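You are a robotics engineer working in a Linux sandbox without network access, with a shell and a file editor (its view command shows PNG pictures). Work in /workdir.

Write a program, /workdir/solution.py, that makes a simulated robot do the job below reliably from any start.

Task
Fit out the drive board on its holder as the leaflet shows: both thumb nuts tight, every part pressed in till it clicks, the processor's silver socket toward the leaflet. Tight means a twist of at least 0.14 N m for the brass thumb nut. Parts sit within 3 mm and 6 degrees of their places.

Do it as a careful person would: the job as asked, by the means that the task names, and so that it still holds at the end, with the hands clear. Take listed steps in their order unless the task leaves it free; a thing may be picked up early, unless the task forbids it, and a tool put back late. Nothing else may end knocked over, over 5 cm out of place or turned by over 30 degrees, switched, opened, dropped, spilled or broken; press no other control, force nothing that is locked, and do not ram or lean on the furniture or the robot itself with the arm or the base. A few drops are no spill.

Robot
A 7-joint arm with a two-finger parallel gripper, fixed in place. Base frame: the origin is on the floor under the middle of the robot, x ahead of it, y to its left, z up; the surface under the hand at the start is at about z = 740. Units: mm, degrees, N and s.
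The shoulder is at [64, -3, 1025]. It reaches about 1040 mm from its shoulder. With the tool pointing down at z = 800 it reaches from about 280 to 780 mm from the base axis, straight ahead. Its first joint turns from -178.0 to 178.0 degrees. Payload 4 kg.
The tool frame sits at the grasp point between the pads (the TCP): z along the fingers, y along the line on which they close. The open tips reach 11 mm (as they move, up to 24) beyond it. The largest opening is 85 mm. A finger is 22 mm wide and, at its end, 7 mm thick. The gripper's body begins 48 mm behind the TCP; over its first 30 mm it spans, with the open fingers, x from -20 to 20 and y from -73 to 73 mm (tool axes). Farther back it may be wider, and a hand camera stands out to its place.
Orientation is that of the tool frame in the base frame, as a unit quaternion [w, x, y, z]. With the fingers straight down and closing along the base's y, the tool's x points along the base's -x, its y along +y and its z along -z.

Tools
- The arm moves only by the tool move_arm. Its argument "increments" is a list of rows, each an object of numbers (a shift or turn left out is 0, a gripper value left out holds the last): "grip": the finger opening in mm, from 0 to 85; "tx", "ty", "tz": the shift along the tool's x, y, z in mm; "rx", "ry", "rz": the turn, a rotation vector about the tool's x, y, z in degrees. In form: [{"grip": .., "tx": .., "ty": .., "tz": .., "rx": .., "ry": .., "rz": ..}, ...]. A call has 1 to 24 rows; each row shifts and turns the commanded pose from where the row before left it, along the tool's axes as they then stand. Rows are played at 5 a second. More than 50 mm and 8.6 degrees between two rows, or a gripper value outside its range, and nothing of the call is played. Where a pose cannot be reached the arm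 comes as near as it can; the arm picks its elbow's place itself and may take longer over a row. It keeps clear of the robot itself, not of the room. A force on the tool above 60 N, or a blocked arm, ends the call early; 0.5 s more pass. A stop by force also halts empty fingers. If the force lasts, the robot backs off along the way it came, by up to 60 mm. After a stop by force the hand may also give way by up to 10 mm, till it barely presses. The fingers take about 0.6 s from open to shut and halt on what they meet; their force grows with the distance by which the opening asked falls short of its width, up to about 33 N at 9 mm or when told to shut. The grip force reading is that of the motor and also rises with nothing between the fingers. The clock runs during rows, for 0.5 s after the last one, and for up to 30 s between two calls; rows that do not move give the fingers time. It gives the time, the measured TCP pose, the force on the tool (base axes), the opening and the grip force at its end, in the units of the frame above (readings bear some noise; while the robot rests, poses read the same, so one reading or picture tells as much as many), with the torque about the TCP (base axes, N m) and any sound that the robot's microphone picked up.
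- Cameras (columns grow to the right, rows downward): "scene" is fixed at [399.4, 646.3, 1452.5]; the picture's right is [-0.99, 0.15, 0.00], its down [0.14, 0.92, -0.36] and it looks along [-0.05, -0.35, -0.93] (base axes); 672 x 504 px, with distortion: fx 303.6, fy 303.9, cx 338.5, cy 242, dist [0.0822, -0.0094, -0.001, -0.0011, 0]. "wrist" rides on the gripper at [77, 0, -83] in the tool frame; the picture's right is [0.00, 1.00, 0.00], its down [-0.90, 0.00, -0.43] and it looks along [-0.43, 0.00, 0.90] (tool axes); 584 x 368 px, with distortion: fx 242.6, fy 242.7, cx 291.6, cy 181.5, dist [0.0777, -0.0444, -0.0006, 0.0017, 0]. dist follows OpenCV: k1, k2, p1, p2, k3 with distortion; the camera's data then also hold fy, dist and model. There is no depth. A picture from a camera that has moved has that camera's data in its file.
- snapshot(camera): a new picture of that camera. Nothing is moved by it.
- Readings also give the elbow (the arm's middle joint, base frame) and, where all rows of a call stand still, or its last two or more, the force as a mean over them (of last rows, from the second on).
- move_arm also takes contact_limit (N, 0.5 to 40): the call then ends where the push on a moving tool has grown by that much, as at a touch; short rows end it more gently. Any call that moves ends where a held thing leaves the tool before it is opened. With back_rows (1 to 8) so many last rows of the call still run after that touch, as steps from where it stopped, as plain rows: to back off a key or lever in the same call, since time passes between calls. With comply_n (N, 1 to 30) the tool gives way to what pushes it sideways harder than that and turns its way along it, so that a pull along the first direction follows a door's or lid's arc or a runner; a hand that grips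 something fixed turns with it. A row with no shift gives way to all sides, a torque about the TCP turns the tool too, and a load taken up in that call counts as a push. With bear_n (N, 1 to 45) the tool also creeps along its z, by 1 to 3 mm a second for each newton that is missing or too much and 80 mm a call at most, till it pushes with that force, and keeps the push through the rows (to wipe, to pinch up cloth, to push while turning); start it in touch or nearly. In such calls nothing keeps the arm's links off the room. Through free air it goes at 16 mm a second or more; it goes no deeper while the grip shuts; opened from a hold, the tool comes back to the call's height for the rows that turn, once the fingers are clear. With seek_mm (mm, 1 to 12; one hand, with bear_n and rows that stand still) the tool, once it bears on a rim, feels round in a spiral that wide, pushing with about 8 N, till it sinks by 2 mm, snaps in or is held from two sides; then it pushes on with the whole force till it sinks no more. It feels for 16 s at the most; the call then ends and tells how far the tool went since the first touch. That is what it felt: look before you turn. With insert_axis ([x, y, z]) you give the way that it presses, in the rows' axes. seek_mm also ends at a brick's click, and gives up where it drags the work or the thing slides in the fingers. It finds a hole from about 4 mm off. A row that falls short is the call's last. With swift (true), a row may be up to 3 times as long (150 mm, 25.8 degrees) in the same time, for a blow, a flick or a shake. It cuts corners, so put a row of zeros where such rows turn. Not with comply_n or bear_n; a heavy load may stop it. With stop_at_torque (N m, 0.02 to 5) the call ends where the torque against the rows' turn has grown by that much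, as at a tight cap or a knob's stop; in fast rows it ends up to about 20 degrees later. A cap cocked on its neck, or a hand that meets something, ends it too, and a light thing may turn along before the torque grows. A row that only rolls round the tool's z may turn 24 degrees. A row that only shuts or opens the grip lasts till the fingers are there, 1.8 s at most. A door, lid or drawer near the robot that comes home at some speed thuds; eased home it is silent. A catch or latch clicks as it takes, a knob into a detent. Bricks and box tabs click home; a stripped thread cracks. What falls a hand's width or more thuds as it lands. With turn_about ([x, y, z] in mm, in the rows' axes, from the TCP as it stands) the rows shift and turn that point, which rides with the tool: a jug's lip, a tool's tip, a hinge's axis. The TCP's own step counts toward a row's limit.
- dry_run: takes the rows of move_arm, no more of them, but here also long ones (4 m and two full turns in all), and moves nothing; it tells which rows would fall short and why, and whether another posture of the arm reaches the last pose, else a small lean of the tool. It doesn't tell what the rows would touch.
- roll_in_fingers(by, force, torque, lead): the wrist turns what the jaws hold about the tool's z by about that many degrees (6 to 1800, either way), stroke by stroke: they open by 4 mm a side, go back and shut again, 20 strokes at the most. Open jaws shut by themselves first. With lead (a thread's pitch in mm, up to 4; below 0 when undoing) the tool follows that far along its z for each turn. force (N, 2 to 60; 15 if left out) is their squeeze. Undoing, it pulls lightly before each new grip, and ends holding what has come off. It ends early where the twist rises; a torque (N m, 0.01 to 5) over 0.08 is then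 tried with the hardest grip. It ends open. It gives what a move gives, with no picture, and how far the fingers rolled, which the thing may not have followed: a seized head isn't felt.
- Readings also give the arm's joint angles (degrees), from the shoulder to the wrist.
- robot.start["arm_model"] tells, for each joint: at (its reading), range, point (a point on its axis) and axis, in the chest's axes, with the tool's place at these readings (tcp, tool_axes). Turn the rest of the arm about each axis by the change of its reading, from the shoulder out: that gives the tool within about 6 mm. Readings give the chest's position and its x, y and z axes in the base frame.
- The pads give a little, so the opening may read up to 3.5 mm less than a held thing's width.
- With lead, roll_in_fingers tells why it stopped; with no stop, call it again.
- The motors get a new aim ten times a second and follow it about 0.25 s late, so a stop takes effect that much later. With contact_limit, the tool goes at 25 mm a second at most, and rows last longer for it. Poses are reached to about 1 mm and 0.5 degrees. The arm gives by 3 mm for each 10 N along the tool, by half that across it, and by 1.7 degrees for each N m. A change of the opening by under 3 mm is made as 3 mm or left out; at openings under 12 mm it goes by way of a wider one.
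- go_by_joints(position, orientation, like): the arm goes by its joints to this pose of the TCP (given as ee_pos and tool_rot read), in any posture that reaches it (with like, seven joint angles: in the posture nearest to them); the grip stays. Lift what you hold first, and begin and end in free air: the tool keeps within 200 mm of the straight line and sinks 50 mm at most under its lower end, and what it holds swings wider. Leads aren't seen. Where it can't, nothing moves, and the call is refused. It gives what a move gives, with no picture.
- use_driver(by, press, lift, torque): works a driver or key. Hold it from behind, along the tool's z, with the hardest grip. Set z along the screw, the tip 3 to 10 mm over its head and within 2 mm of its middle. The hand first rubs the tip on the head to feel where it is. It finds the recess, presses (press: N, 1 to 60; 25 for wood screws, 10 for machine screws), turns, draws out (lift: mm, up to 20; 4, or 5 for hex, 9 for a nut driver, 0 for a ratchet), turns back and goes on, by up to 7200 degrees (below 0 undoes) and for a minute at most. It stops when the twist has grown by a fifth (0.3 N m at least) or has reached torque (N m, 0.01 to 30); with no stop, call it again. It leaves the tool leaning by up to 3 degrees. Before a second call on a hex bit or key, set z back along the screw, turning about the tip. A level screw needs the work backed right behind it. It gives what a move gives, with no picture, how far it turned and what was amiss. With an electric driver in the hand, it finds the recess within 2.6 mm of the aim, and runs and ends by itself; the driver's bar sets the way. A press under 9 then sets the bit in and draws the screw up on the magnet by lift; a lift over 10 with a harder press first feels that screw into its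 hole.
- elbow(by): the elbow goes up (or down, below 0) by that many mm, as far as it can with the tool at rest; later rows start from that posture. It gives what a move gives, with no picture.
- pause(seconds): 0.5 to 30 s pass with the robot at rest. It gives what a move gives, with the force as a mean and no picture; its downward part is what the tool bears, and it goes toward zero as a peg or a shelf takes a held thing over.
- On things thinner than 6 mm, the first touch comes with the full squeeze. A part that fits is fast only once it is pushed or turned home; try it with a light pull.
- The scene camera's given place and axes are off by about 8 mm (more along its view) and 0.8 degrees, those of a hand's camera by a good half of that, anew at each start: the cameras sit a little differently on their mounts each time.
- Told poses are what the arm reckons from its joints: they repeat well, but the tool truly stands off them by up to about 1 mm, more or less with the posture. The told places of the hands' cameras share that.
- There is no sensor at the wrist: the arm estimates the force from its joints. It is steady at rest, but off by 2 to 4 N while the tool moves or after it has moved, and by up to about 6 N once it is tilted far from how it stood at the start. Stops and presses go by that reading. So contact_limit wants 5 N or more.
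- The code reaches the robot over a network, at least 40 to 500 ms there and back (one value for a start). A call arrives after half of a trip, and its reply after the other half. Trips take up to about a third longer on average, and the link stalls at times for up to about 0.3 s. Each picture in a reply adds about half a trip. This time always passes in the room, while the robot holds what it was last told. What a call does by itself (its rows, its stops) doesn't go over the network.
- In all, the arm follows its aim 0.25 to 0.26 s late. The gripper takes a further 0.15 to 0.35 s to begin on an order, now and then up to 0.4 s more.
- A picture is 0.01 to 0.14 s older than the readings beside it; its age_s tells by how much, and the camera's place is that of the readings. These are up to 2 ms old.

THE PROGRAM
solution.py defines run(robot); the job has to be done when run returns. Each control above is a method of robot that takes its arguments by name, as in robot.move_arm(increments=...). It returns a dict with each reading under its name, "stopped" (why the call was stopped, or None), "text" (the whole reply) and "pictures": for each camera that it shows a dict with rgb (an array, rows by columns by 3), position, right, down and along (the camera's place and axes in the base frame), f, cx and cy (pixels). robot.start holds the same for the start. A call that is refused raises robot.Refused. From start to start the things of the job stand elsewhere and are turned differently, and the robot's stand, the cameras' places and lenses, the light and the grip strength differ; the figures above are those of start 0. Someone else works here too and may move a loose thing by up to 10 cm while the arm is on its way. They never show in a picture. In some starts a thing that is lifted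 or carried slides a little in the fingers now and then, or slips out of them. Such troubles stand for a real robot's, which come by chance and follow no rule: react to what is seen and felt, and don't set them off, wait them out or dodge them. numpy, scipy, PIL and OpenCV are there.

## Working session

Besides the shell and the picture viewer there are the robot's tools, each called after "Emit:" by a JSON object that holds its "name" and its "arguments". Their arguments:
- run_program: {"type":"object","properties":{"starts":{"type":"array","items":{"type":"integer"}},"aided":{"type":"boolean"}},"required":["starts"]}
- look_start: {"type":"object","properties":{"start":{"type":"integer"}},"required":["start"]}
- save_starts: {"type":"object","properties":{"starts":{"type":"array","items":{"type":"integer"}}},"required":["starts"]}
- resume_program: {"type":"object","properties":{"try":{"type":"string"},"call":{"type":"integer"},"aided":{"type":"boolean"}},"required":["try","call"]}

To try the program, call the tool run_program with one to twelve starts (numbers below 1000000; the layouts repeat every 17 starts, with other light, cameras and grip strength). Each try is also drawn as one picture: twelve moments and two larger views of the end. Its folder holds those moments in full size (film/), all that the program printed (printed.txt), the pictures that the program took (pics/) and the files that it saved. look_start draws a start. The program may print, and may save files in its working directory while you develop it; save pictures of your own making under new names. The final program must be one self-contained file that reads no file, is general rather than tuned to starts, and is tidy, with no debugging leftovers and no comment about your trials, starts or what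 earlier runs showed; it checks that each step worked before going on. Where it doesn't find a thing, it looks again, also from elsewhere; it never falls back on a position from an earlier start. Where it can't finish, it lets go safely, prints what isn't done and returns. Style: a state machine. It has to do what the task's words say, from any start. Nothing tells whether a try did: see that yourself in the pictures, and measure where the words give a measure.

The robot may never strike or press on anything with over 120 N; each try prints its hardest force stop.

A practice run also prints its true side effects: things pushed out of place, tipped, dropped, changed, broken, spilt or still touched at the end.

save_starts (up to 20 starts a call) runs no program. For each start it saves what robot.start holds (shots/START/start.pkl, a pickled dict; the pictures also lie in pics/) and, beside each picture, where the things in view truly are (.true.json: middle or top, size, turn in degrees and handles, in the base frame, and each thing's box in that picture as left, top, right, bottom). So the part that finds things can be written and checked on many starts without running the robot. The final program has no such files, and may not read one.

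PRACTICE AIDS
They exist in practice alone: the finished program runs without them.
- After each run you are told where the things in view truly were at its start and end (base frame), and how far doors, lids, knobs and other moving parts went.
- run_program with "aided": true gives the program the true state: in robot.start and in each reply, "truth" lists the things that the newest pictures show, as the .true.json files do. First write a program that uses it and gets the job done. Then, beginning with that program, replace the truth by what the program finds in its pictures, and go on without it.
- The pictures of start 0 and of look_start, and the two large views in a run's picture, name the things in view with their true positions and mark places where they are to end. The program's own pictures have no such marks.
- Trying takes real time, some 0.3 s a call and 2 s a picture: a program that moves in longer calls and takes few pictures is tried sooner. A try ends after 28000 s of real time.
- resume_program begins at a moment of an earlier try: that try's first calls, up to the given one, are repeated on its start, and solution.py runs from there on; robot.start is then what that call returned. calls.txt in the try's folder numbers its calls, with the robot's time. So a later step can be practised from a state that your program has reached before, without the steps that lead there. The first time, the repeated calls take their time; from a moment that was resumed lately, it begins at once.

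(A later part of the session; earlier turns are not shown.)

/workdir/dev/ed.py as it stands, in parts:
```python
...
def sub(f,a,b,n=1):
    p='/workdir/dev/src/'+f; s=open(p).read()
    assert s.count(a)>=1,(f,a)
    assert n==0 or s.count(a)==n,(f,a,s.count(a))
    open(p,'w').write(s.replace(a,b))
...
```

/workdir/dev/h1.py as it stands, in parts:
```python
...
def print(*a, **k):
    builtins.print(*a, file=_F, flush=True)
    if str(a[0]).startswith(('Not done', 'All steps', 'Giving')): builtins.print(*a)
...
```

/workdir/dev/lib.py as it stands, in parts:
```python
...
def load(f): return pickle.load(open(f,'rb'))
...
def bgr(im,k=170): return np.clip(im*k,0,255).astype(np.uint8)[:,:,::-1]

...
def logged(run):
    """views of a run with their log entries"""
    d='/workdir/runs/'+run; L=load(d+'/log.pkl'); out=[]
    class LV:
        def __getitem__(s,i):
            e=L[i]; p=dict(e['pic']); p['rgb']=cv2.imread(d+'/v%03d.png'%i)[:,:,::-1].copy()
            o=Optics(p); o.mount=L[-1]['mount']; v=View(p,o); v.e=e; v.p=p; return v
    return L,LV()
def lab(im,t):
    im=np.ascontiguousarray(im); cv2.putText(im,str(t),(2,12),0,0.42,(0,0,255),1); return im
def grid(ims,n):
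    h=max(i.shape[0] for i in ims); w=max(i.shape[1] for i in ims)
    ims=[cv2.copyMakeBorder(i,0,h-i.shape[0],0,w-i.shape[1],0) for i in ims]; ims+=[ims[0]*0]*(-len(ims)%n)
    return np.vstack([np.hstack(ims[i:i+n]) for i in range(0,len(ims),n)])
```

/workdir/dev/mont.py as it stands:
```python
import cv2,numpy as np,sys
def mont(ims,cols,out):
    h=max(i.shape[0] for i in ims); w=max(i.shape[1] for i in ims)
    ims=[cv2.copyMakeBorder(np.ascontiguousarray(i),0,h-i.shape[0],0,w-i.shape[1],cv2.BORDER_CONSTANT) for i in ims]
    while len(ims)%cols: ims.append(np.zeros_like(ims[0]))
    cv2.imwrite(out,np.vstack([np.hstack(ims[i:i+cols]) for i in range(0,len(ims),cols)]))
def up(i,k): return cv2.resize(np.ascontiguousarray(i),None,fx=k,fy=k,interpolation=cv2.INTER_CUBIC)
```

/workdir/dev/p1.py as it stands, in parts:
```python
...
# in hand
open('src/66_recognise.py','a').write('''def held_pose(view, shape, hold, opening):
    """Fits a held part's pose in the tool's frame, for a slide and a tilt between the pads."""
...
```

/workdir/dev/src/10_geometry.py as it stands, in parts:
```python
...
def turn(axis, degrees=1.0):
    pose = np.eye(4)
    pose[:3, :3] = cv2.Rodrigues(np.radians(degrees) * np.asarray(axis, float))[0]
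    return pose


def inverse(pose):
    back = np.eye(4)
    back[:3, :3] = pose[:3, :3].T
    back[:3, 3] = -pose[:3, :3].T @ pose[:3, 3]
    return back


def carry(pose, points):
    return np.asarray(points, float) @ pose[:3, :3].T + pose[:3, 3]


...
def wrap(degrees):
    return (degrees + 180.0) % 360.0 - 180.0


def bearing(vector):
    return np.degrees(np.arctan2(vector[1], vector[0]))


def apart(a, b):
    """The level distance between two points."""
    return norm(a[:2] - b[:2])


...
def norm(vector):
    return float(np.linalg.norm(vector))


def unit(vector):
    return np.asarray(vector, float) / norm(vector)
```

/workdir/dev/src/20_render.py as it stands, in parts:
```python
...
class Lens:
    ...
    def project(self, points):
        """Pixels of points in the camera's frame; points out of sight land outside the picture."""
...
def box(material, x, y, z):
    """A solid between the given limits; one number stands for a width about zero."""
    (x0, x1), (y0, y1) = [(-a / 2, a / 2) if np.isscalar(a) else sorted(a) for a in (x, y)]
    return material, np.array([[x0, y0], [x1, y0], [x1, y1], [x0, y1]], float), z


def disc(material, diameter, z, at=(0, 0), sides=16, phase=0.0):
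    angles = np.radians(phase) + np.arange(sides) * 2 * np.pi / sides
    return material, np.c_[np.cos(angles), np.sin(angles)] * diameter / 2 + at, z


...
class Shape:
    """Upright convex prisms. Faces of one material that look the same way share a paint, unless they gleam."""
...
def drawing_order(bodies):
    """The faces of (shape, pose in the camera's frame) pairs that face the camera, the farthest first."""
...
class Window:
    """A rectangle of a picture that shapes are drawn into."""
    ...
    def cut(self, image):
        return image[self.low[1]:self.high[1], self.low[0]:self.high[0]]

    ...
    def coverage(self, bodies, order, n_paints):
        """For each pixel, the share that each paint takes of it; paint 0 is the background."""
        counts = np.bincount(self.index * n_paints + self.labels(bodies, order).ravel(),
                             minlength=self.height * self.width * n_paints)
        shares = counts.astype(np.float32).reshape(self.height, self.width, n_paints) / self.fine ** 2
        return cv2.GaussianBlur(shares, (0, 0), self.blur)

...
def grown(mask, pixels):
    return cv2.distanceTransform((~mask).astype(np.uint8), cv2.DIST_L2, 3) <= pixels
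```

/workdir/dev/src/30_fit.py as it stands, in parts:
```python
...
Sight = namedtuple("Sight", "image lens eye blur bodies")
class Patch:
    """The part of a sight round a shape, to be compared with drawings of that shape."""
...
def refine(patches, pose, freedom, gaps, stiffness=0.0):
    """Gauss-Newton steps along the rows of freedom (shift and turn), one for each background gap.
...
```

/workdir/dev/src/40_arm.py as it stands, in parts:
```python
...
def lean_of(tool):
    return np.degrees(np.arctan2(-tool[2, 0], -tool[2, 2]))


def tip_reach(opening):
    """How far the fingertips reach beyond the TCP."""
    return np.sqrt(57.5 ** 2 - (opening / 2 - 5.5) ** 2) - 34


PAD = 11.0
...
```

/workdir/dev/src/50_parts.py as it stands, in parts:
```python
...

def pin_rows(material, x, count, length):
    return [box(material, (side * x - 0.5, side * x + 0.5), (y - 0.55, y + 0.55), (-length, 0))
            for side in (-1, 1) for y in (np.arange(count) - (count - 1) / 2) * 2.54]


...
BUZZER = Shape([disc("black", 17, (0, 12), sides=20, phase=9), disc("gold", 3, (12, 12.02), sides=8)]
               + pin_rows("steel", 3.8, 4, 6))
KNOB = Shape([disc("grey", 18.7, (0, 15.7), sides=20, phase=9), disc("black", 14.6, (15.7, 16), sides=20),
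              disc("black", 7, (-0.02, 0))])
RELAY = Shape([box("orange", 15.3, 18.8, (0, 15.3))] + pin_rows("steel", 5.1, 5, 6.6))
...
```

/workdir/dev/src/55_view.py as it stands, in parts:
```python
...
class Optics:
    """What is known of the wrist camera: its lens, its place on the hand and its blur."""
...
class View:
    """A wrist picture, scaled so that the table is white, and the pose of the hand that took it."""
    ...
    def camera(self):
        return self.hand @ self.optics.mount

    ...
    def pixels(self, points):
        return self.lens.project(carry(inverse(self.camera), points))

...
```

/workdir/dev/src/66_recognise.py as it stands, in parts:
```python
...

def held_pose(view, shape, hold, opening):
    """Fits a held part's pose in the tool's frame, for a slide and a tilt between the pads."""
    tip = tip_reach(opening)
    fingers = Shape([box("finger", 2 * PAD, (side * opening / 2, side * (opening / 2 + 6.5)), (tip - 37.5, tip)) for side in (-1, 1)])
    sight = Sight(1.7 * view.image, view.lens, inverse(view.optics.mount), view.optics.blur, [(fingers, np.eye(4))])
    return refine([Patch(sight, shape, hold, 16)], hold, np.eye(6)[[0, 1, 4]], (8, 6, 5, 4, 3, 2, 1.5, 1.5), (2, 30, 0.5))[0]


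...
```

View /workdir/dev/a.png

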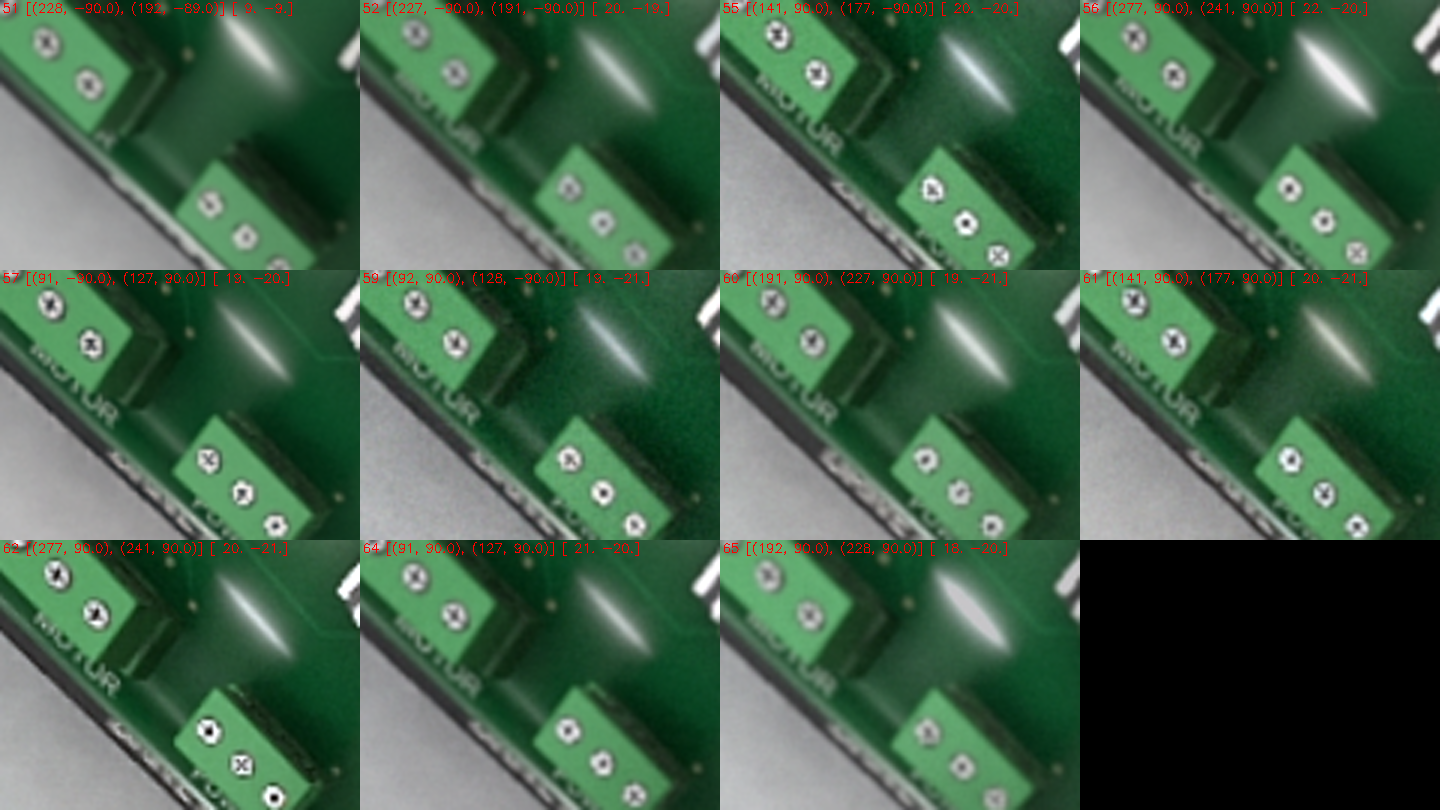

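```bash
cd /workdir/dev; cat > t20.py <<'EOF'
from lib import *
ims=[]
for s in (51,52,55,56,57,59,60,61,62,64,65):
    L,V=logged(f'039_start{s}')
    for i,e in enumerate(L):
        if e['step'] in (10,11) and e['part'] is not None and e['hold'] is None and e['part'][2,2]>0.99 and e['name'] in('examine','pick'):
            v=V[i]; P=e['part']
            cam=carry(inverse(P),v.camera[:3,3])
            if abs(cam[1])<35: continue
            T=min([t for t in e['truth'] if 'terminal' in t['name']],key=lambda t:apart(np.array(t['centre']),P[:3,3]))
            u=v.pixels(P[:3,3]).astype(int)
            pad=cv2.copyMakeBorder(bgr(v.image),180,180,180,180,0)
            cr=pad[u[1]+150:u[1]+210,u[0]+145:u[0]+215]
            cr=cv2.resize(cr,None,fx=3,fy=3,interpolation=cv2.INTER_CUBIC)
            ims.append((cam[1]>0,lab(cr,f'{s} d{wrap(T["yaw"]-bearing(P[:3,0])):.0f} cy{cam[1]:.0f}')))
ims.sort(key=lambda t:t[0]); print(len(ims))
ims=[i for _,i in ims]
cv2.imwrite('a.png',grid(ims[:28],7))
EOF
python3 t20.py
```

```text
0Traceback (most recent call last):
  File "/workdir/dev/t20.py", line 18, in <module>
    cv2.imwrite('a.png',grid(ims[:28],7))
                        ~~~~^^^^^^^^^^^^
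  File "/workdir/dev/lib.py", line 80, in grid
    h=max(i.shape[0] for i in ims); w=max(i.shape[1] for i in ims)
ValueError: max() iterable argument is empty
```

View /workdir/dev/a.png

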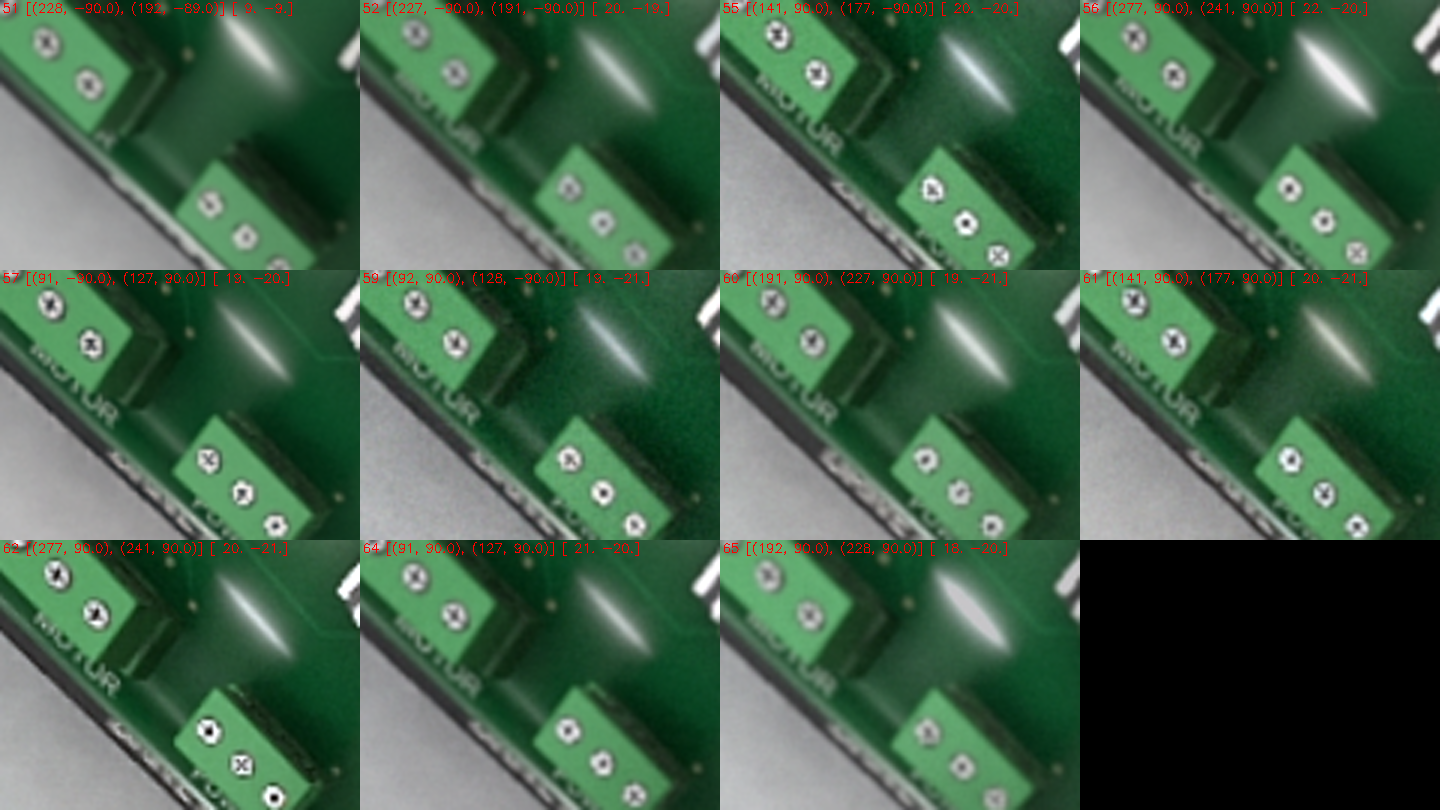

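```bash
cd /workdir/dev; cat src/70_room.py
```

```text
# ---------------------------------------------------------------------------
# Where the hand can go
# ---------------------------------------------------------------------------

TIGHT, LOOSE, WIDE = 1, 4, 14
SPREAD = 9.0


def spread_for(width):
    """The opening with which the fingers go round a part."""
    return width + SPREAD


class Room:
    """The heights of everything on the table, widened by several margins."""

    def __init__(self, kinematics, ground, heights):
        self.kinematics, self.ground = kinematics, ground
        self.maps = {margin: cv2.dilate(heights, np.ones((2 * margin + 1,) * 2)) for margin in (TIGHT, LOOSE, WIDE)}
        self.maps[WIDE] = np.maximum(self.maps[WIDE], TABLE + PART_HEIGHT)

    def gap(self, pose, points, margin):
        """The least height of these points of the hand over what stands below them."""
        points = carry(pose, points)
        return float((points[:, 2] - self.maps[margin][tuple(self.ground.cells(points).T)]).min())

    def strain(self, tool, width):
        """How awkward it is to take or leave a part with the tool in this pose; infinite where it can't be done."""
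        if abs(tool[2, 1]) > 0.15 or not -64 < lean_of(tool) < 46:
            return np.inf
        leeway = min(self.kinematics.leeway(tool), self.kinematics.leeway(raised(tool, max(10, TABLE + 90 - tool[2, 3]))))
        points = hand_points(width, spread_for(width))
        if leeway < 0 or self.gap(tool, points, TIGHT) < 0:
            return np.inf
        return np.clip(-0.4 * self.gap(tool, points, LOOSE), 0, 5) + max(0, 20 - leeway) / 5

    def clears(self, pose, opening):
        return self.kinematics.leeway(pose) > 0 and self.gap(pose, hand_points(opening, opening), WIDE) > 4

    def lookout(self, spot, distance, opening, mount, like=None, swing=0, rise=0.3):
        """A pose from which the camera has a spot in the free part of its picture.

        It is turned like the given pose if that can be, and otherwise looks as nearly from above as may be."""
        outward = bearing(spot - self.kinematics.shoulder) + swing
        options = [(70 * scale + abs(slant) + abs(turned) / 20, scale, downward(np.zeros(3), outward + turned, slant - 9), rise)
                   for scale in (1, 1.15, 1.35, 1.7) for slant in (0, -11, 11, -21, -31) for turned in range(-135, 136, 45)]
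        if like is not None:
            options += [(scale - rise, scale, placed(like, np.zeros(3)), rise)
                        for scale in (1, 1.1, 1.25, 1.45) for rise in (0.25, 0.15, 0.08)]
        for _, scale, facing, rise in sorted(options, key=lambda option: option[0]):
            pose = shift(spot - carry(facing @ mount, unit([0, -rise, 1]) * distance * scale)) @ facing
            if self.clears(pose, opening):
                return pose
        raise Interrupted("there is no room to look at a place")

    def route(self, start, end, points):
        """Poses from start to end: straight up, across by the joints over everything, and straight down."""
        sweep = self.kinematics.sweep(start, end)
        shares = np.linspace(0, 1, len(sweep))
        best = np.inf, None
        for inward in (0, 50, 110):
            path = [self.kinematics.drawn_in(placed(pose, (*pose[:2, 3], start[2, 3] + share * (end[2, 3] - start[2, 3]))),
                                             inward * np.sin(np.pi * share)) for pose, share in zip(sweep, shares)]
            checked = [a @ nudge(difference(a, b) * share) for a, b in zip(path, path[1:]) for share in np.arange(4) / 4]
            lifts = [(pose[2, 3], 10 - self.gap(pose, points, WIDE)) for pose in checked + [end]]
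            level = max([height + lift for height, lift in lifts if lift > 0], default=TABLE)
            if level < best[0] - 25:
                best = level, [self.kinematics.drawn_in(raised(pose, max(0, level - pose[2, 3]))) for pose in path]
            if level < TABLE + 130:
                break
        path = best[1]
        return path[:1] * (2 if path[0][2, 3] > start[2, 3] + 2 else 0) + path[1:] + path[-1:] + [end]

    def free_spots(self, start, end):
        """Bare places within easy reach, those most on the way from start to end first."""
        bare = cv2.distanceTransform((self.maps[TIGHT][::4, ::4] <= TABLE).astype(np.uint8), cv2.DIST_L2, 3) * 4
        spots = [(self.ground.spot(4 * row, 4 * column), bare[row, column])
                 for row, column in np.argwhere(bare[::5, ::5] > 28) * 5]
        spots = [(apart(spot, start) + apart(spot, end) / 2 - 4 * min(free, 55), spot) for spot, free in spots
                 if 400 < apart(spot, self.kinematics.shoulder) < 700]
        picked = []
        for _, spot in sorted(spots, key=lambda entry: entry[0]):
            if all(apart(spot, other) > 45 for other in picked):
                picked.append(spot)
                yield spot


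# ---------------------------------------------------------------------------
# Planning a part's next move
# ---------------------------------------------------------------------------

# A part is taken in one pose and left in another: in its seat, or on the table where it is easier to take again.
Move = namedtuple("Move", "cost grasp part goal to_seat")


def cheapest(options):
    return min(options, key=lambda option: option[0], default=(np.inf, None))


def pinches(shape, across, along, ups, cost):
    """Grasps that close and point along these axes of a part, and spare the table under it with each of ups upward.

    The less of the part's faces lies between the pads, the more a grasp costs."""
    extent = shape.corners @ across
    touched = shape.corners[(extent > extent.max() - 0.3) | (extent < extent.min() + 0.3)]
    faces = lattice(*zip(touched.min(0), touched.max(0)), 2)
    tool = shift(faces.mean(0) + across * ((extent.min() + extent.max()) / 2 - faces.mean(0) @ across))
    tool[:3, :3] = np.c_[np.cross(across, along), across, along]
    x, _, z = carry(inverse(tool), faces).T
    floors = [(shape.corners @ up).min() + min(1.8, np.ptp(shape.corners @ up) / 9) for up in ups]
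    for offset, lift in itertools.product(np.arange(-9, 9.1, 1.5), (0, 5)):
        corners = carry(tool, [(offset - PAD, 0, 0), (offset + PAD, 0, 0)])
        depth = min(10, *[((corners @ up).min() - floor - lift) / -(up @ along) for up, floor in zip(ups, floors)])
        overlap = np.mean((abs(x - offset) < PAD) & (z < depth))
        if overlap > 0.12:
            yield Grasp(tool @ shift(offset, 0, depth - tip_reach(np.ptp(extent))), round(np.ptp(extent), 1),
                        cost + 14 * (1 - np.sqrt(overlap)) + abs(offset) / 8 + lift / 5)


def level_axes(pose):
    """The part's axes that lie about level, made quite level, with how much closing along each counts against a plan."""
    up = pose[2, :3]
    return [(side * unit(axis - up * (axis @ up)), cost) for axis, cost in ((X, 0), (Y, 0), (Z, 8)) for side in (1, -1)
            if abs(axis @ up) < 0.3]


def shifting_grasps(kind, pose):
    """(grasp, rest) pairs that carry a part as it lies. One that is hemmed in may have to be taken askew."""
    up, rest = pose[2, :3], kind.resting(pose)
    axes = level_axes(pose)
    axes += [(carry(turn(up, angle), axes[0][0]), 14 + abs(wrap(4 * angle)) / 30) for angle in range(0, 360, 15) if angle % 90]
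    for (across, cost), lean in itertools.product(axes, (0, -10, 10, -20, 20, -30, 30, -40, 40)):
        for grasp in pinches(kind.shape, across, carry(turn(across, -lean), -up), [up], cost + abs(lean) / 4):
            yield grasp, rest


def showing_grasps(kind, pose):
    """Those of the shifting grasps that show the part's pins to the camera."""
    return [(grasp, rest) for grasp, rest in shifting_grasps(kind, pose) if shows_pins(grasp)]


def shows_pins(grasp):
    return 25 < lean_of(grasp.tool) < 45


def tipping_grasps(kind, pose):
    """(grasp, rest) pairs that tip a part about the closing axis onto a side from which it is nearer to being fitted."""
    up = pose[2, :3]
    rests = {tuple(np.round((rest @ twin)[2, :3], 2) + 0): kind.resting(rest @ twin)
             for rest in kind.rests for twin in kind.twins if kind.slant(rest) < kind.slant(pose) - 30}
    for rest, (across, cost) in itertools.product(rests.values(), level_axes(pose)):
        angle = np.degrees(np.arctan2(np.cross(up, rest[2, :3]) @ across, up @ rest[2, :3]))
        if abs(rest[2, :3] @ across) < 0.05 and abs(angle) < 108:
            camera_low = min(44, abs(angle) / 2)
            lean = camera_low if angle < 0 else camera_low - angle
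            grasps = pinches(kind.shape, across, carry(turn(across, -lean), -up), [up, rest[2, :3]], cost + kind.slant(rest) / 5)
            yield from [(grasp, rest) for grasp in sorted(grasps, key=lambda grasp: grasp.cost)[:1]]


class Planner:
    """Finds the move that brings a part nearest to its seat."""

    def __init__(self, room, kind, seat, board):
        self.room, self.kind, self.seat, self.fits = room, kind, seat, []
        for grasp in kind.grasps:
            cost, goal = cheapest((room.strain(raised(seat @ twin @ grasp.tool, 3.5), grasp.width)
                                   + (seat @ twin @ grasp.tool)[:3, 0] @ (seat - board)[:3, 3] / 25, seat @ twin)
                                  for twin in kind.twins)
            if cost < np.inf:
                self.fits.append((grasp._replace(cost=grasp.cost + cost), goal))

    def taking(self, pose, grasp):
        """The cost of a grasp, and the one of the part's equivalent poses that it is best taken in."""
        twins = [pose @ twin for twin in self.kind.twins if on_end(pose) or not self.kind.is_round] or [pose]
        return cheapest((grasp.cost + self.room.strain(twin @ grasp.tool, grasp.width), twin) for twin in twins)

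    def next_move(self, pose, turn_known=True):
        move = cheapest(Move(cost, grasp, part, goal, True) for grasp, goal in self.fits if turn_known
                        for cost, part in [self.taking(pose, grasp)])
        if move[0] == np.inf and self.kind is not BOARDS:
            ways = tipping_grasps if turn_known or self.kind.slant(pose) > 10 else showing_grasps
            picks = self.picks(pose, ways) or self.picks(pose, shifting_grasps)
            move = cheapest(move for pick in picks for move in self.by_the_table(*pick))
        return move if move[0] < np.inf else None

    def picks(self, pose, ways):
        """The few best of these ways to take the part."""
        picks = {}
        for grasp, rest in sorted(ways(self.kind, pose), key=lambda way: way[0].cost):
            key = tuple(np.round(grasp.tool[:3, :3].ravel(), 2) + 0)
            if key not in picks and len(picks) < 5:
                cost, part = self.taking(pose, grasp)
                if cost < np.inf:
                    picks[key] = cost, grasp, part, rest
        return list(picks.values())

    def by_the_table(self, cost, grasp, part, rest):
        """Moves that leave the part on a bare spot, in a pose from which the move after it can be made."""
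        following = [then for then, _ in (self.fits if self.kind.slant(rest) < 10 else tipping_grasps(self.kind, rest))]
        following = sorted(following, key=lambda then: then.cost)[:6 if self.kind.is_round else 20]
        moves, joints = [], self.room.kinematics.joints
        for spot in self.room.free_spots(part[:3, 3], self.seat[:3, 3]):
            goals = [shift(spot) @ turn(Z, yaw) @ rest for yaw in range(0, 360, 12)]
            goals = [(self.room.strain(goal @ grasp.tool, grasp.width), goal) for goal in goals]
            total, goal = cheapest((strain + norm(joints(goal @ grasp.tool) - joints(part @ grasp.tool)) / 40
                                    + cheapest(self.taking(goal, then) for then in following)[0], goal)
                                   for strain, goal in goals if strain < np.inf)
            if total < np.inf:
                moves.append(Move(cost + total + len(moves) / 2, grasp, part, goal, False))
            if len(moves) == 4:
                break
        return moves
```

```bash
cd /workdir/dev; cat > t21.py <<'EOF'
from lib import *
ims=[]; D=[]
for s in (51,52,55,56,57,59,60,61,62,64,65):
    L,V=logged(f'039_start{s}')
    I=[i for i,e in enumerate(L) if e['name']=='read_pins']
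    print(s,I,[L[i].get('true') for i in I], round(lean_of(inverse(L[I[0]]['hold']))), L[I[0]]['opening'])
    for k in range(0,len(I),3):
        vs=[V[i] for i in I[k:k+3]]; e=L[I[k+2]]
        D.append((s,[v.p for v in vs],L[-1]['mount'],e['hold'],e['opening'],e['true']))
        for v in vs:
            u=v.pixels(carry(v.hand@e['hold'],(0,0,0))).astype(int)
            cr=bgr(v.image)[u[1]-25:u[1]+25,u[0]-30:u[0]+30]
            ims.append(lab(cv2.resize(cr,None,fx=4,fy=4,interpolation=cv2.INTER_CUBIC),f'{s} {wrap(2*(e["true"]-bearing(inverse(e["hold"])[:3,0])))/2:.0f}'))
pickle.dump(D,open('pins.pkl','wb'))
cv2.imwrite('a.png',grid(ims,6))
EOF
python3 t21.py
```

```text
51 [76, 77, 78] [None, None, np.float64(-40.0)] 30 16.8
52 [82, 83, 84] [None, None, np.float64(-82.0)] 30 16.7
55 [75, 76, 77] [None, None, np.float64(-56.0)] 30 16.8
56 [74, 75, 76] [None, None, np.float64(73.0)] 30 16.8
57 [103, 104, 105] [None, None, np.float64(-7.0)] 30 16.8
59 [85, 86, 87] [None, None, np.float64(-48.0)] 30 16.6
60 [72, 73, 74] [None, None, np.float64(11.0)] 30 17.2
61 [77, 78, 79] [None, None, np.float64(62.0)] 30 16.7
62 [79, 80, 81] [None, None, np.float64(-72.0)] 30 16.8
64 [120, 121, 122] [None, None, np.float64(40.0)] 30 16.8
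65 [88, 89, 90] [None, None, np.float64(24.0)] 30 16.8
```

View /workdir/dev/a.png

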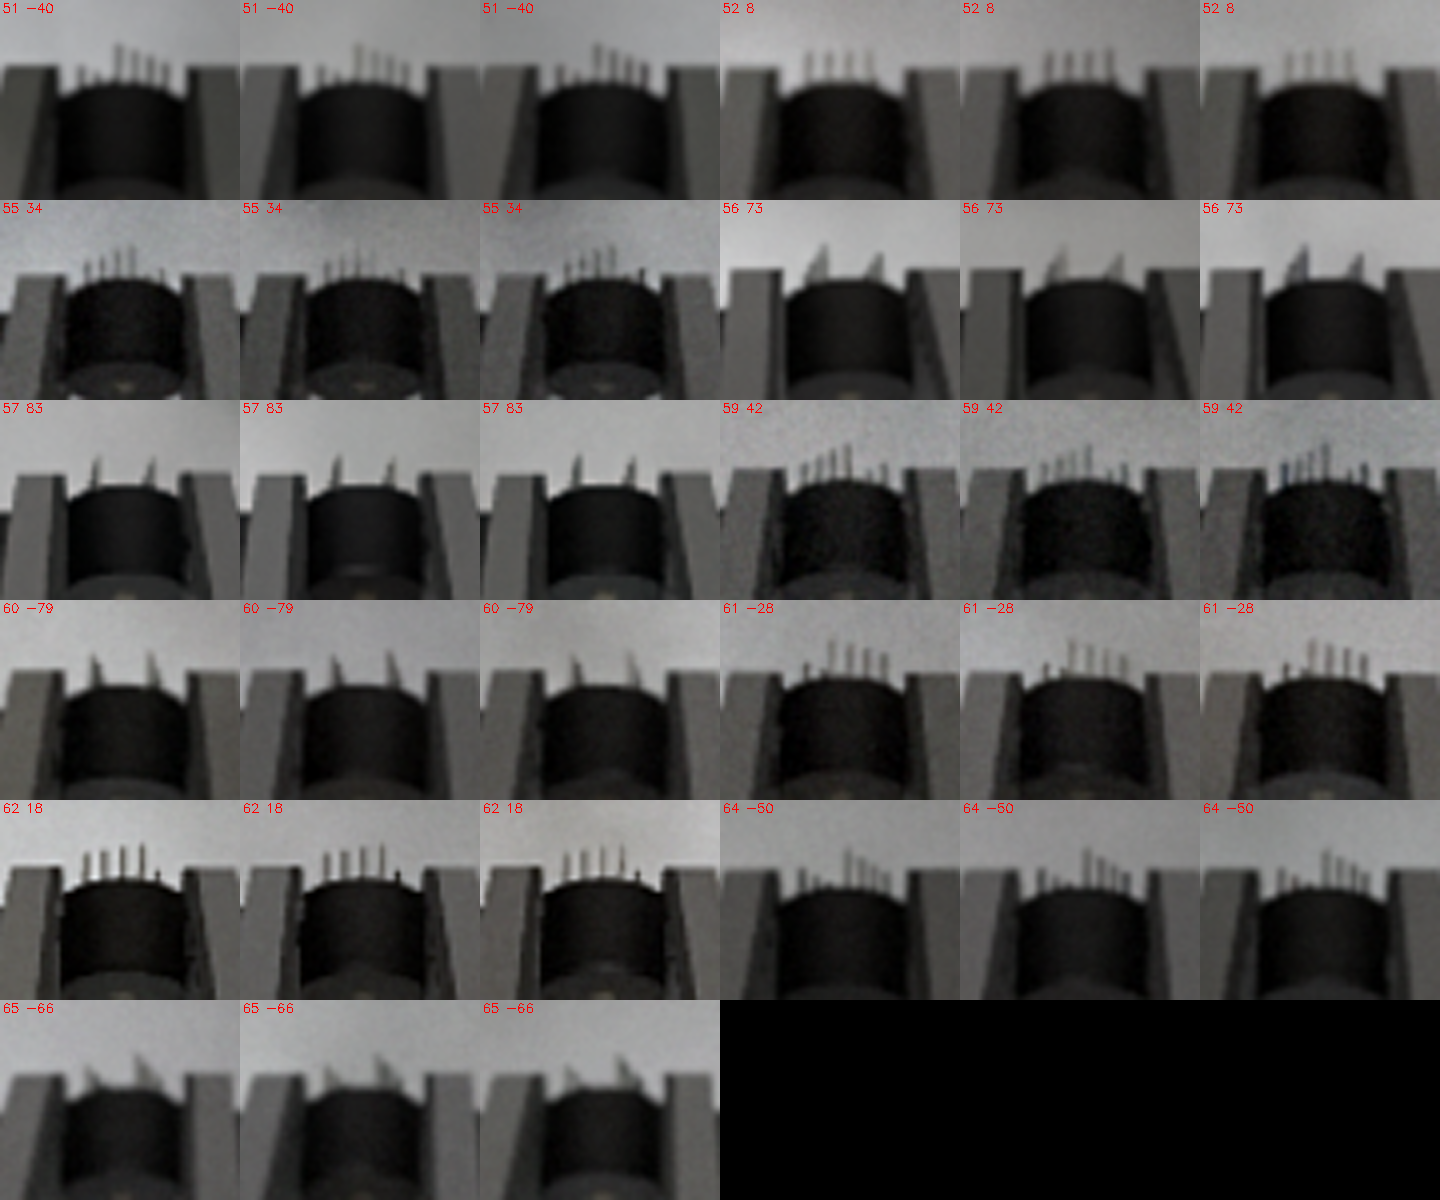

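```bash
cd /workdir/dev; export OMP_NUM_THREADS=1; cat > t22.py <<'EOF'
from lib import *
D=load('pins.pkl')
def buz(x=3.8,pitch=2.54,w=0.5,L=6):
    return Shape([disc("black", 17, (0, 12), sides=20, phase=9), disc("gold", 3, (12, 12.02), sides=8)]+[box('steel',(s*x-w/2,s*x+w/2),(y-w/2,y+w/2),(-L,0)) for s in(-1,1) for y in (np.arange(4)-1.5)*pitch])
def est(views,shape,hold,opening,dbg=None,hp=2.5):
    view=views[0]
    pose=inverse(view.optics.mount)@held_pose(view,shape,hold,opening)
    grey=np.mean([v.image.mean(2) for v in views],0)
    window=Window(view.lens,view.lens.project(carry(pose,shape.corners)),6,view.optics.blur)
    pins=np.r_[0,np.array(shape.materials)=='steel']
    def drawn(yaw):
        bodies=[(shape,pose@turn(Z,yaw))]
        return window.coverage(bodies,*drawing_order(bodies))
    S=[drawn(y) for y in range(0,180,2)]
    T=np.array([s@pins for s in S],np.float32)
    body=1-S[0][...,0]-T[0]
    mask=grown(T.max(0)>0.05,1)&~grown(body>0.5,1.5)
    def lines(im): return im-cv2.GaussianBlur(im,(0,1),hp)
    G=lines(-window.cut(grey).astype(np.float32))
    Tm=np.array([lines(t)[mask] for t in T]); Tm/=np.linalg.norm(Tm,axis=1,keepdims=True)
    best=[]
    for dx,dy in itertools.product(np.arange(-1.5,1.6,0.25),(-1,0,1)):
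        g=cv2.warpAffine(G,np.float32([[1,0,dx],[0,1,dy]]),G.shape[::-1],flags=cv2.INTER_CUBIC)[mask]
        best.append(Tm@g/norm(g))
    best=np.array(best); k=np.unravel_index(best.argmax(),best.shape); sc=best.max(0)
    far=abs(wrap(2*(np.arange(0,180,2)-2*k[1]))/2)>12
    if dbg is not None: dbg.append(up(np.hstack([np.dstack([np.clip(128+G*900*mask,0,255)]*3),np.dstack([np.clip(128+lines(T[k[1]])*400*mask,0,255)]*3)]).astype(np.uint8)[:28],5))
    return 2*k[1],sc.max(),sc[far].max(),-1.5+0.25*(k[0]//3),k[0]%3-1
if __name__=='__main__':
  dbg=[]
  for s,P,mount,hold,op,true in D:
    o=Optics(P[0]); o.mount=mount; vs=[View(p,o) for p in P]
    r=est(vs,buz(),hold,op,dbg)
    print(s,true,'err',wrap(2*(r[0]-true))/2,np.round(r[1:],2),[(wrap(2*(q[0]-true))/2,round(q[1],2)) for q in [est([v],buz(),hold,op) for v in vs]])
  cv2.imwrite('a.png',grid(dbg,3))
EOF
python3 t22.py | sed -E 's/np\.float[0-9]+\(([^)]*)\)/\1/g'
```

```text
51 -40.0 err 0.0 [0.79 0.59 0.25 0.  ] [(0.0, 0.81), (0.0, 0.75), (0.0, 0.8)]
52 -82.0 err -2.0 [ 0.82  0.82 -0.25  1.  ] [(-2.0, 0.81), (-2.0, 0.86), (0.0, 0.79)]
55 -56.0 err -2.0 [0.84 0.65 0.25 1.  ] [(0.0, 0.86), (-4.0, 0.72), (0.0, 0.8)]
56 73.0 err 1.0 [0.9  0.68 0.   0.  ] [(1.0, 0.9), (3.0, 0.82), (3.0, 0.92)]
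57 -7.0 err -1.0 [0.93 0.84 0.25 0.  ] [(1.0, 0.9), (-1.0, 0.91), (-1.0, 0.94)]
59 -48.0 err 0.0 [0.86 0.6  0.   0.  ] [(-2.0, 0.88), (-2.0, 0.83), (2.0, 0.82)]
60 11.0 err -1.0 [ 0.92  0.78 -0.75  1.  ] [(-1.0, 0.92), (-1.0, 0.94), (-1.0, 0.89)]
61 62.0 err 0.0 [ 0.9   0.62 -0.25  0.  ] [(0.0, 0.9), (0.0, 0.86), (2.0, 0.89)]
62 -72.0 err 0.0 [0.89 0.77 0.   0.  ] [(0.0, 0.91), (0.0, 0.89), (0.0, 0.87)]
64 40.0 err 0.0 [0.84 0.56 0.   0.  ] [(-2.0, 0.8), (-2.0, 0.81), (0.0, 0.81)]
65 24.0 err -4.0 [0.86 0.61 1.   0.  ] [(-2.0, 0.85), (-4.0, 0.85), (-4.0, 0.85)]
```

View /workdir/dev/a.png

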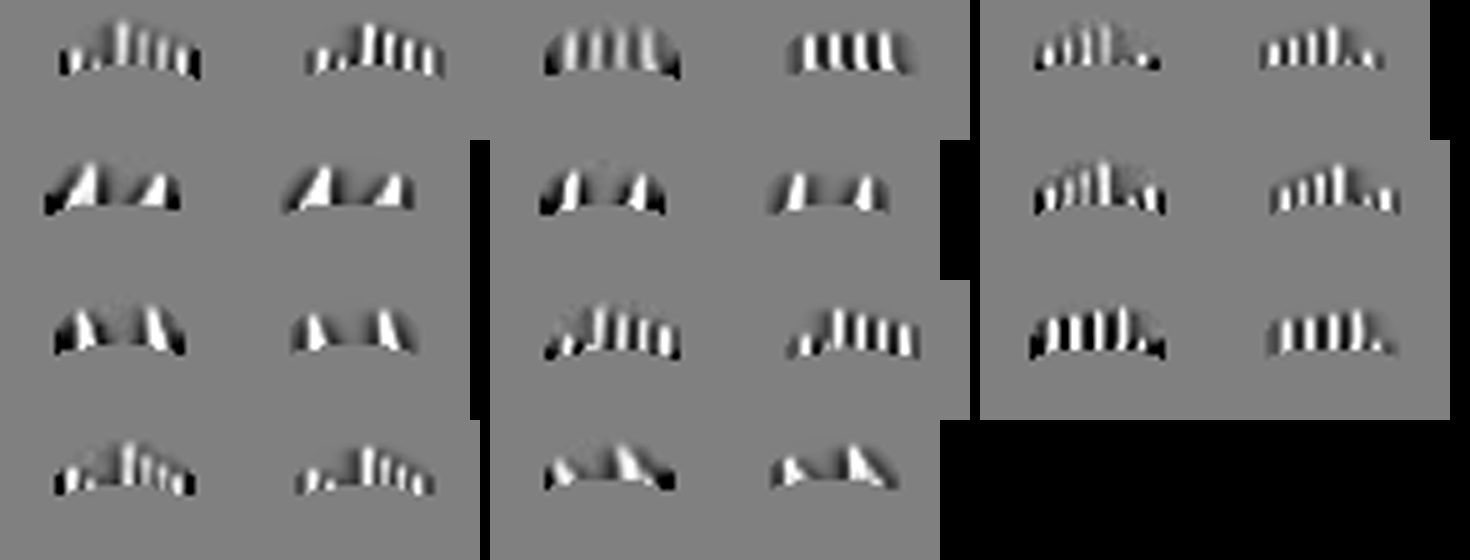

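```bash
cd /workdir/dev; export OMP_NUM_THREADS=1; cat ed.py; python3 - <<'EOF'
from ed import *
import re
f='src/66_recognise.py'
s=open(f).read()
i=s.index('def held_pose')
s=s[:i]+'''def fingers_at(opening):
    tip = tip_reach(opening)
    return Shape([box("finger", 2 * PAD, (side * opening / 2, side * (opening / 2 + 6.5)), (tip - 37.5, tip)) for side in (-1, 1)])


def held_pose(view, shape, hold, opening):
    """Fits a held part's pose in the tool's frame, for a slide and a tilt between the pads."""
    sight = Sight(1.7 * view.image, view.lens, inverse(view.optics.mount), view.optics.blur, [(fingers_at(opening), np.eye(4))])
    return refine([Patch(sight, shape, hold, 16)], hold, np.eye(6)[[0, 1, 4]], (8, 6, 5, 4, 3, 2, 1.5, 1.5), (2, 30, 0.5))[0]


def turn_of_pins(views, hold, opening):
    """The turn of a held buzzer about its axis, from the dark lines of its pins, and how well these match (up to 1)."""
    optics, yaws = views[0].optics, np.arange(0, 180, 2)
    eye = inverse(optics.mount)
    pose = eye @ held_pose(views[0], BUZZER, hold, opening)
    window = Window(optics.lens, optics.lens.project(carry(pose, BUZZER.corners)), 6, optics.blur)

    def cover(bodies, materials):
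        names = [name for shape, _ in bodies for name in shape.materials]
        return window.coverage(bodies, *drawing_order(bodies))[..., 1:] @ np.isin(names, materials).astype(np.float32)

    pins = [cover([(THIN_PINNED_BUZZER, pose @ turn(Z, yaw))], ["steel"]) for yaw in yaws]
    solid = cover([(BUZZER, pose), (fingers_at(opening), eye)], ["black", "gold", "finger"])
    free = (~grown(solid > 0.5, 1.5)).astype(np.float32)
    zone = grown(np.max(pins, axis=0) > 0.05, 1) & (free > 0)

    def lines(image):
        level = cv2.GaussianBlur(image * free, (0, 1), 2.5) / (cv2.GaussianBlur(free, (0, 1), 2.5) + 1e-6)
        return unit((image - level)[zone])

    dark = -np.median([window.cut(view.image).mean(2) for view in views], axis=0).astype(np.float32)
    templates = np.array([lines(drawn) for drawn in pins])
    matches = np.max([templates @ lines(cv2.warpAffine(dark, np.float32([[1, 0, across], [0, 1, along]]), dark.shape[::-1],
                                                       flags=cv2.INTER_CUBIC, borderMode=cv2.BORDER_REPLICATE))
                      - 0.05 * across ** 2 for across in np.linspace(-1, 1, 9) for along in (-1, -0.5, 0, 0.5, 1)], axis=0)
    DBG.append(matches)
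    return yaws[matches.argmax()], matches.max()


'''
open(f,'w').write(s)
sub('src/50_parts.py','''def pin_rows(material, x, count, length):
    return [box(material, (side * x - 0.5, side * x + 0.5), (y - 0.55, y + 0.55), (-length, 0))''','''def pin_rows(material, x, count, length, half=0.5):
    return [box(material, (side * x - half, side * x + half), (y - 1.1 * half, y + 1.1 * half), (-length, 0))''')
sub('src/50_parts.py','''               + pin_rows("steel", 3.8, 4, 6))
''','''               + pin_rows("steel", 3.8, 4, 6))
THIN_PINNED_BUZZER = Shape(BUZZER.solids[:2] + pin_rows("steel", 3.8, 4, 6, 0.25))
''')
EOF
cat > t22.py <<'EOF'
from lib import *
import lib
lib.DBG=[]
D=load('pins.pkl')
for s,P,mount,hold,op,true in D:
    o=Optics(P[0]); o.mount=mount; vs=[View(p,o) for p in P]
    r=turn_of_pins(vs,hold,op); sc=lib.DBG[-1]; far=abs(wrap(2*(np.arange(0,180,2)-r[0]))/2)>9
    print(s,true,'err',wrap(2*(r[0]-true))/2,round(r[1],2),round(sc[far].max(),2),[(wrap(2*(q[0]-true))/2,round(q[1],2)) for q in [turn_of_pins([v],hold,op) for v in vs]])
EOF
python3 t22.py | sed -E 's/np\.float[0-9]+\(([^)]*)\)/\1/g'
```

```text
import sys
def sub(f,a,b,n=1):
    p='/workdir/dev/src/'+f; s=open(p).read()
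    assert s.count(a)>=1,(f,a)
    assert n==0 or s.count(a)==n,(f,a,s.count(a))
    open(p,'w').write(s.replace(a,b))
def between(f,a,b,new):
    p='/workdir/dev/src/'+f; s=open(p).read(); i=s.index(a); j=s.index(b,i) if b else len(s)
    open(p,'w').write(s[:i]+new+s[j:])Traceback (most recent call last):
  File "<stdin>", line 48, in <module>
  File "/workdir/dev/ed.py", line 3, in sub
    p='/workdir/dev/src/'+f; s=open(p).read()
                               ~~~~^^^
FileNotFoundError: [Errno 2] No such file or directory: '/workdir/dev/src/src/50_parts.py'
Traceback (most recent call last):
  File "/workdir/dev/t22.py", line 7, in <module>
    r=turn_of_pins(vs,hold,op); sc=lib.DBG[-1]; far=abs(wrap(2*(np.arange(0,180,2)-r[0]))/2)>9
  File "/workdir/dev/src/66_recognise.py", line 120, in turn_of_pins
    pins = [cover([(THIN_PINNED_BUZZER, pose @ turn(Z, yaw))], ["steel"]) for yaw in yaws]
                    ^^^^^^^^^^^^^^^^^^
NameError: name 'THIN_PINNED_BUZZER' is not defined
```

```bash
cd /workdir/dev; export OMP_NUM_THREADS=1; python3 - <<'EOF'
from ed import *
sub('50_parts.py','''def pin_rows(material, x, count, length):
    return [box(material, (side * x - 0.5, side * x + 0.5), (y - 0.55, y + 0.55), (-length, 0))''','''def pin_rows(material, x, count, length, half=0.5):
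    return [box(material, (side * x - half, side * x + half), (y - 1.1 * half, y + 1.1 * half), (-length, 0))''')
sub('50_parts.py','''               + pin_rows("steel", 3.8, 4, 6))
''','''               + pin_rows("steel", 3.8, 4, 6))
THIN_PINNED_BUZZER = Shape(BUZZER.solids[:2] + pin_rows("steel", 3.8, 4, 6, 0.25))
''')
EOF
python3 t22.py | sed -E 's/np\.float[0-9]+\(([^)]*)\)/\1/g'
```

```text
51 -40.0 err 0.0 0.87 0.63 [(0.0, 0.93), (0.0, 0.87), (2.0, 0.89)]
52 -82.0 err -2.0 0.91 0.81 [(-2.0, 0.91), (-2.0, 0.91), (-2.0, 0.91)]
55 -56.0 err -2.0 0.84 0.72 [(0.0, 0.92), (-2.0, 0.81), (-2.0, 0.86)]
56 73.0 err 3.0 0.95 0.74 [(1.0, 0.97), (3.0, 0.93), (1.0, 0.97)]
57 -7.0 err -1.0 0.97 0.89 [(1.0, 0.96), (-1.0, 0.96), (-1.0, 0.98)]
59 -48.0 err -2.0 0.92 0.61 [(-2.0, 0.95), (-2.0, 0.93), (2.0, 0.9)]
60 11.0 err -3.0 0.93 0.84 [(-3.0, 0.95), (-1.0, 0.96), (-1.0, 0.92)]
61 62.0 err 0.0 0.93 0.57 [(0.0, 0.94), (0.0, 0.89), (0.0, 0.93)]
62 -72.0 err 0.0 0.92 0.75 [(0.0, 0.95), (0.0, 0.94), (0.0, 0.92)]
64 40.0 err 0.0 0.9 0.58 [(0.0, 0.88), (-2.0, 0.88), (0.0, 0.91)]
65 24.0 err -4.0 0.92 0.67 [(-2.0, 0.91), (0.0, 0.9), (-2.0, 0.9)]
```

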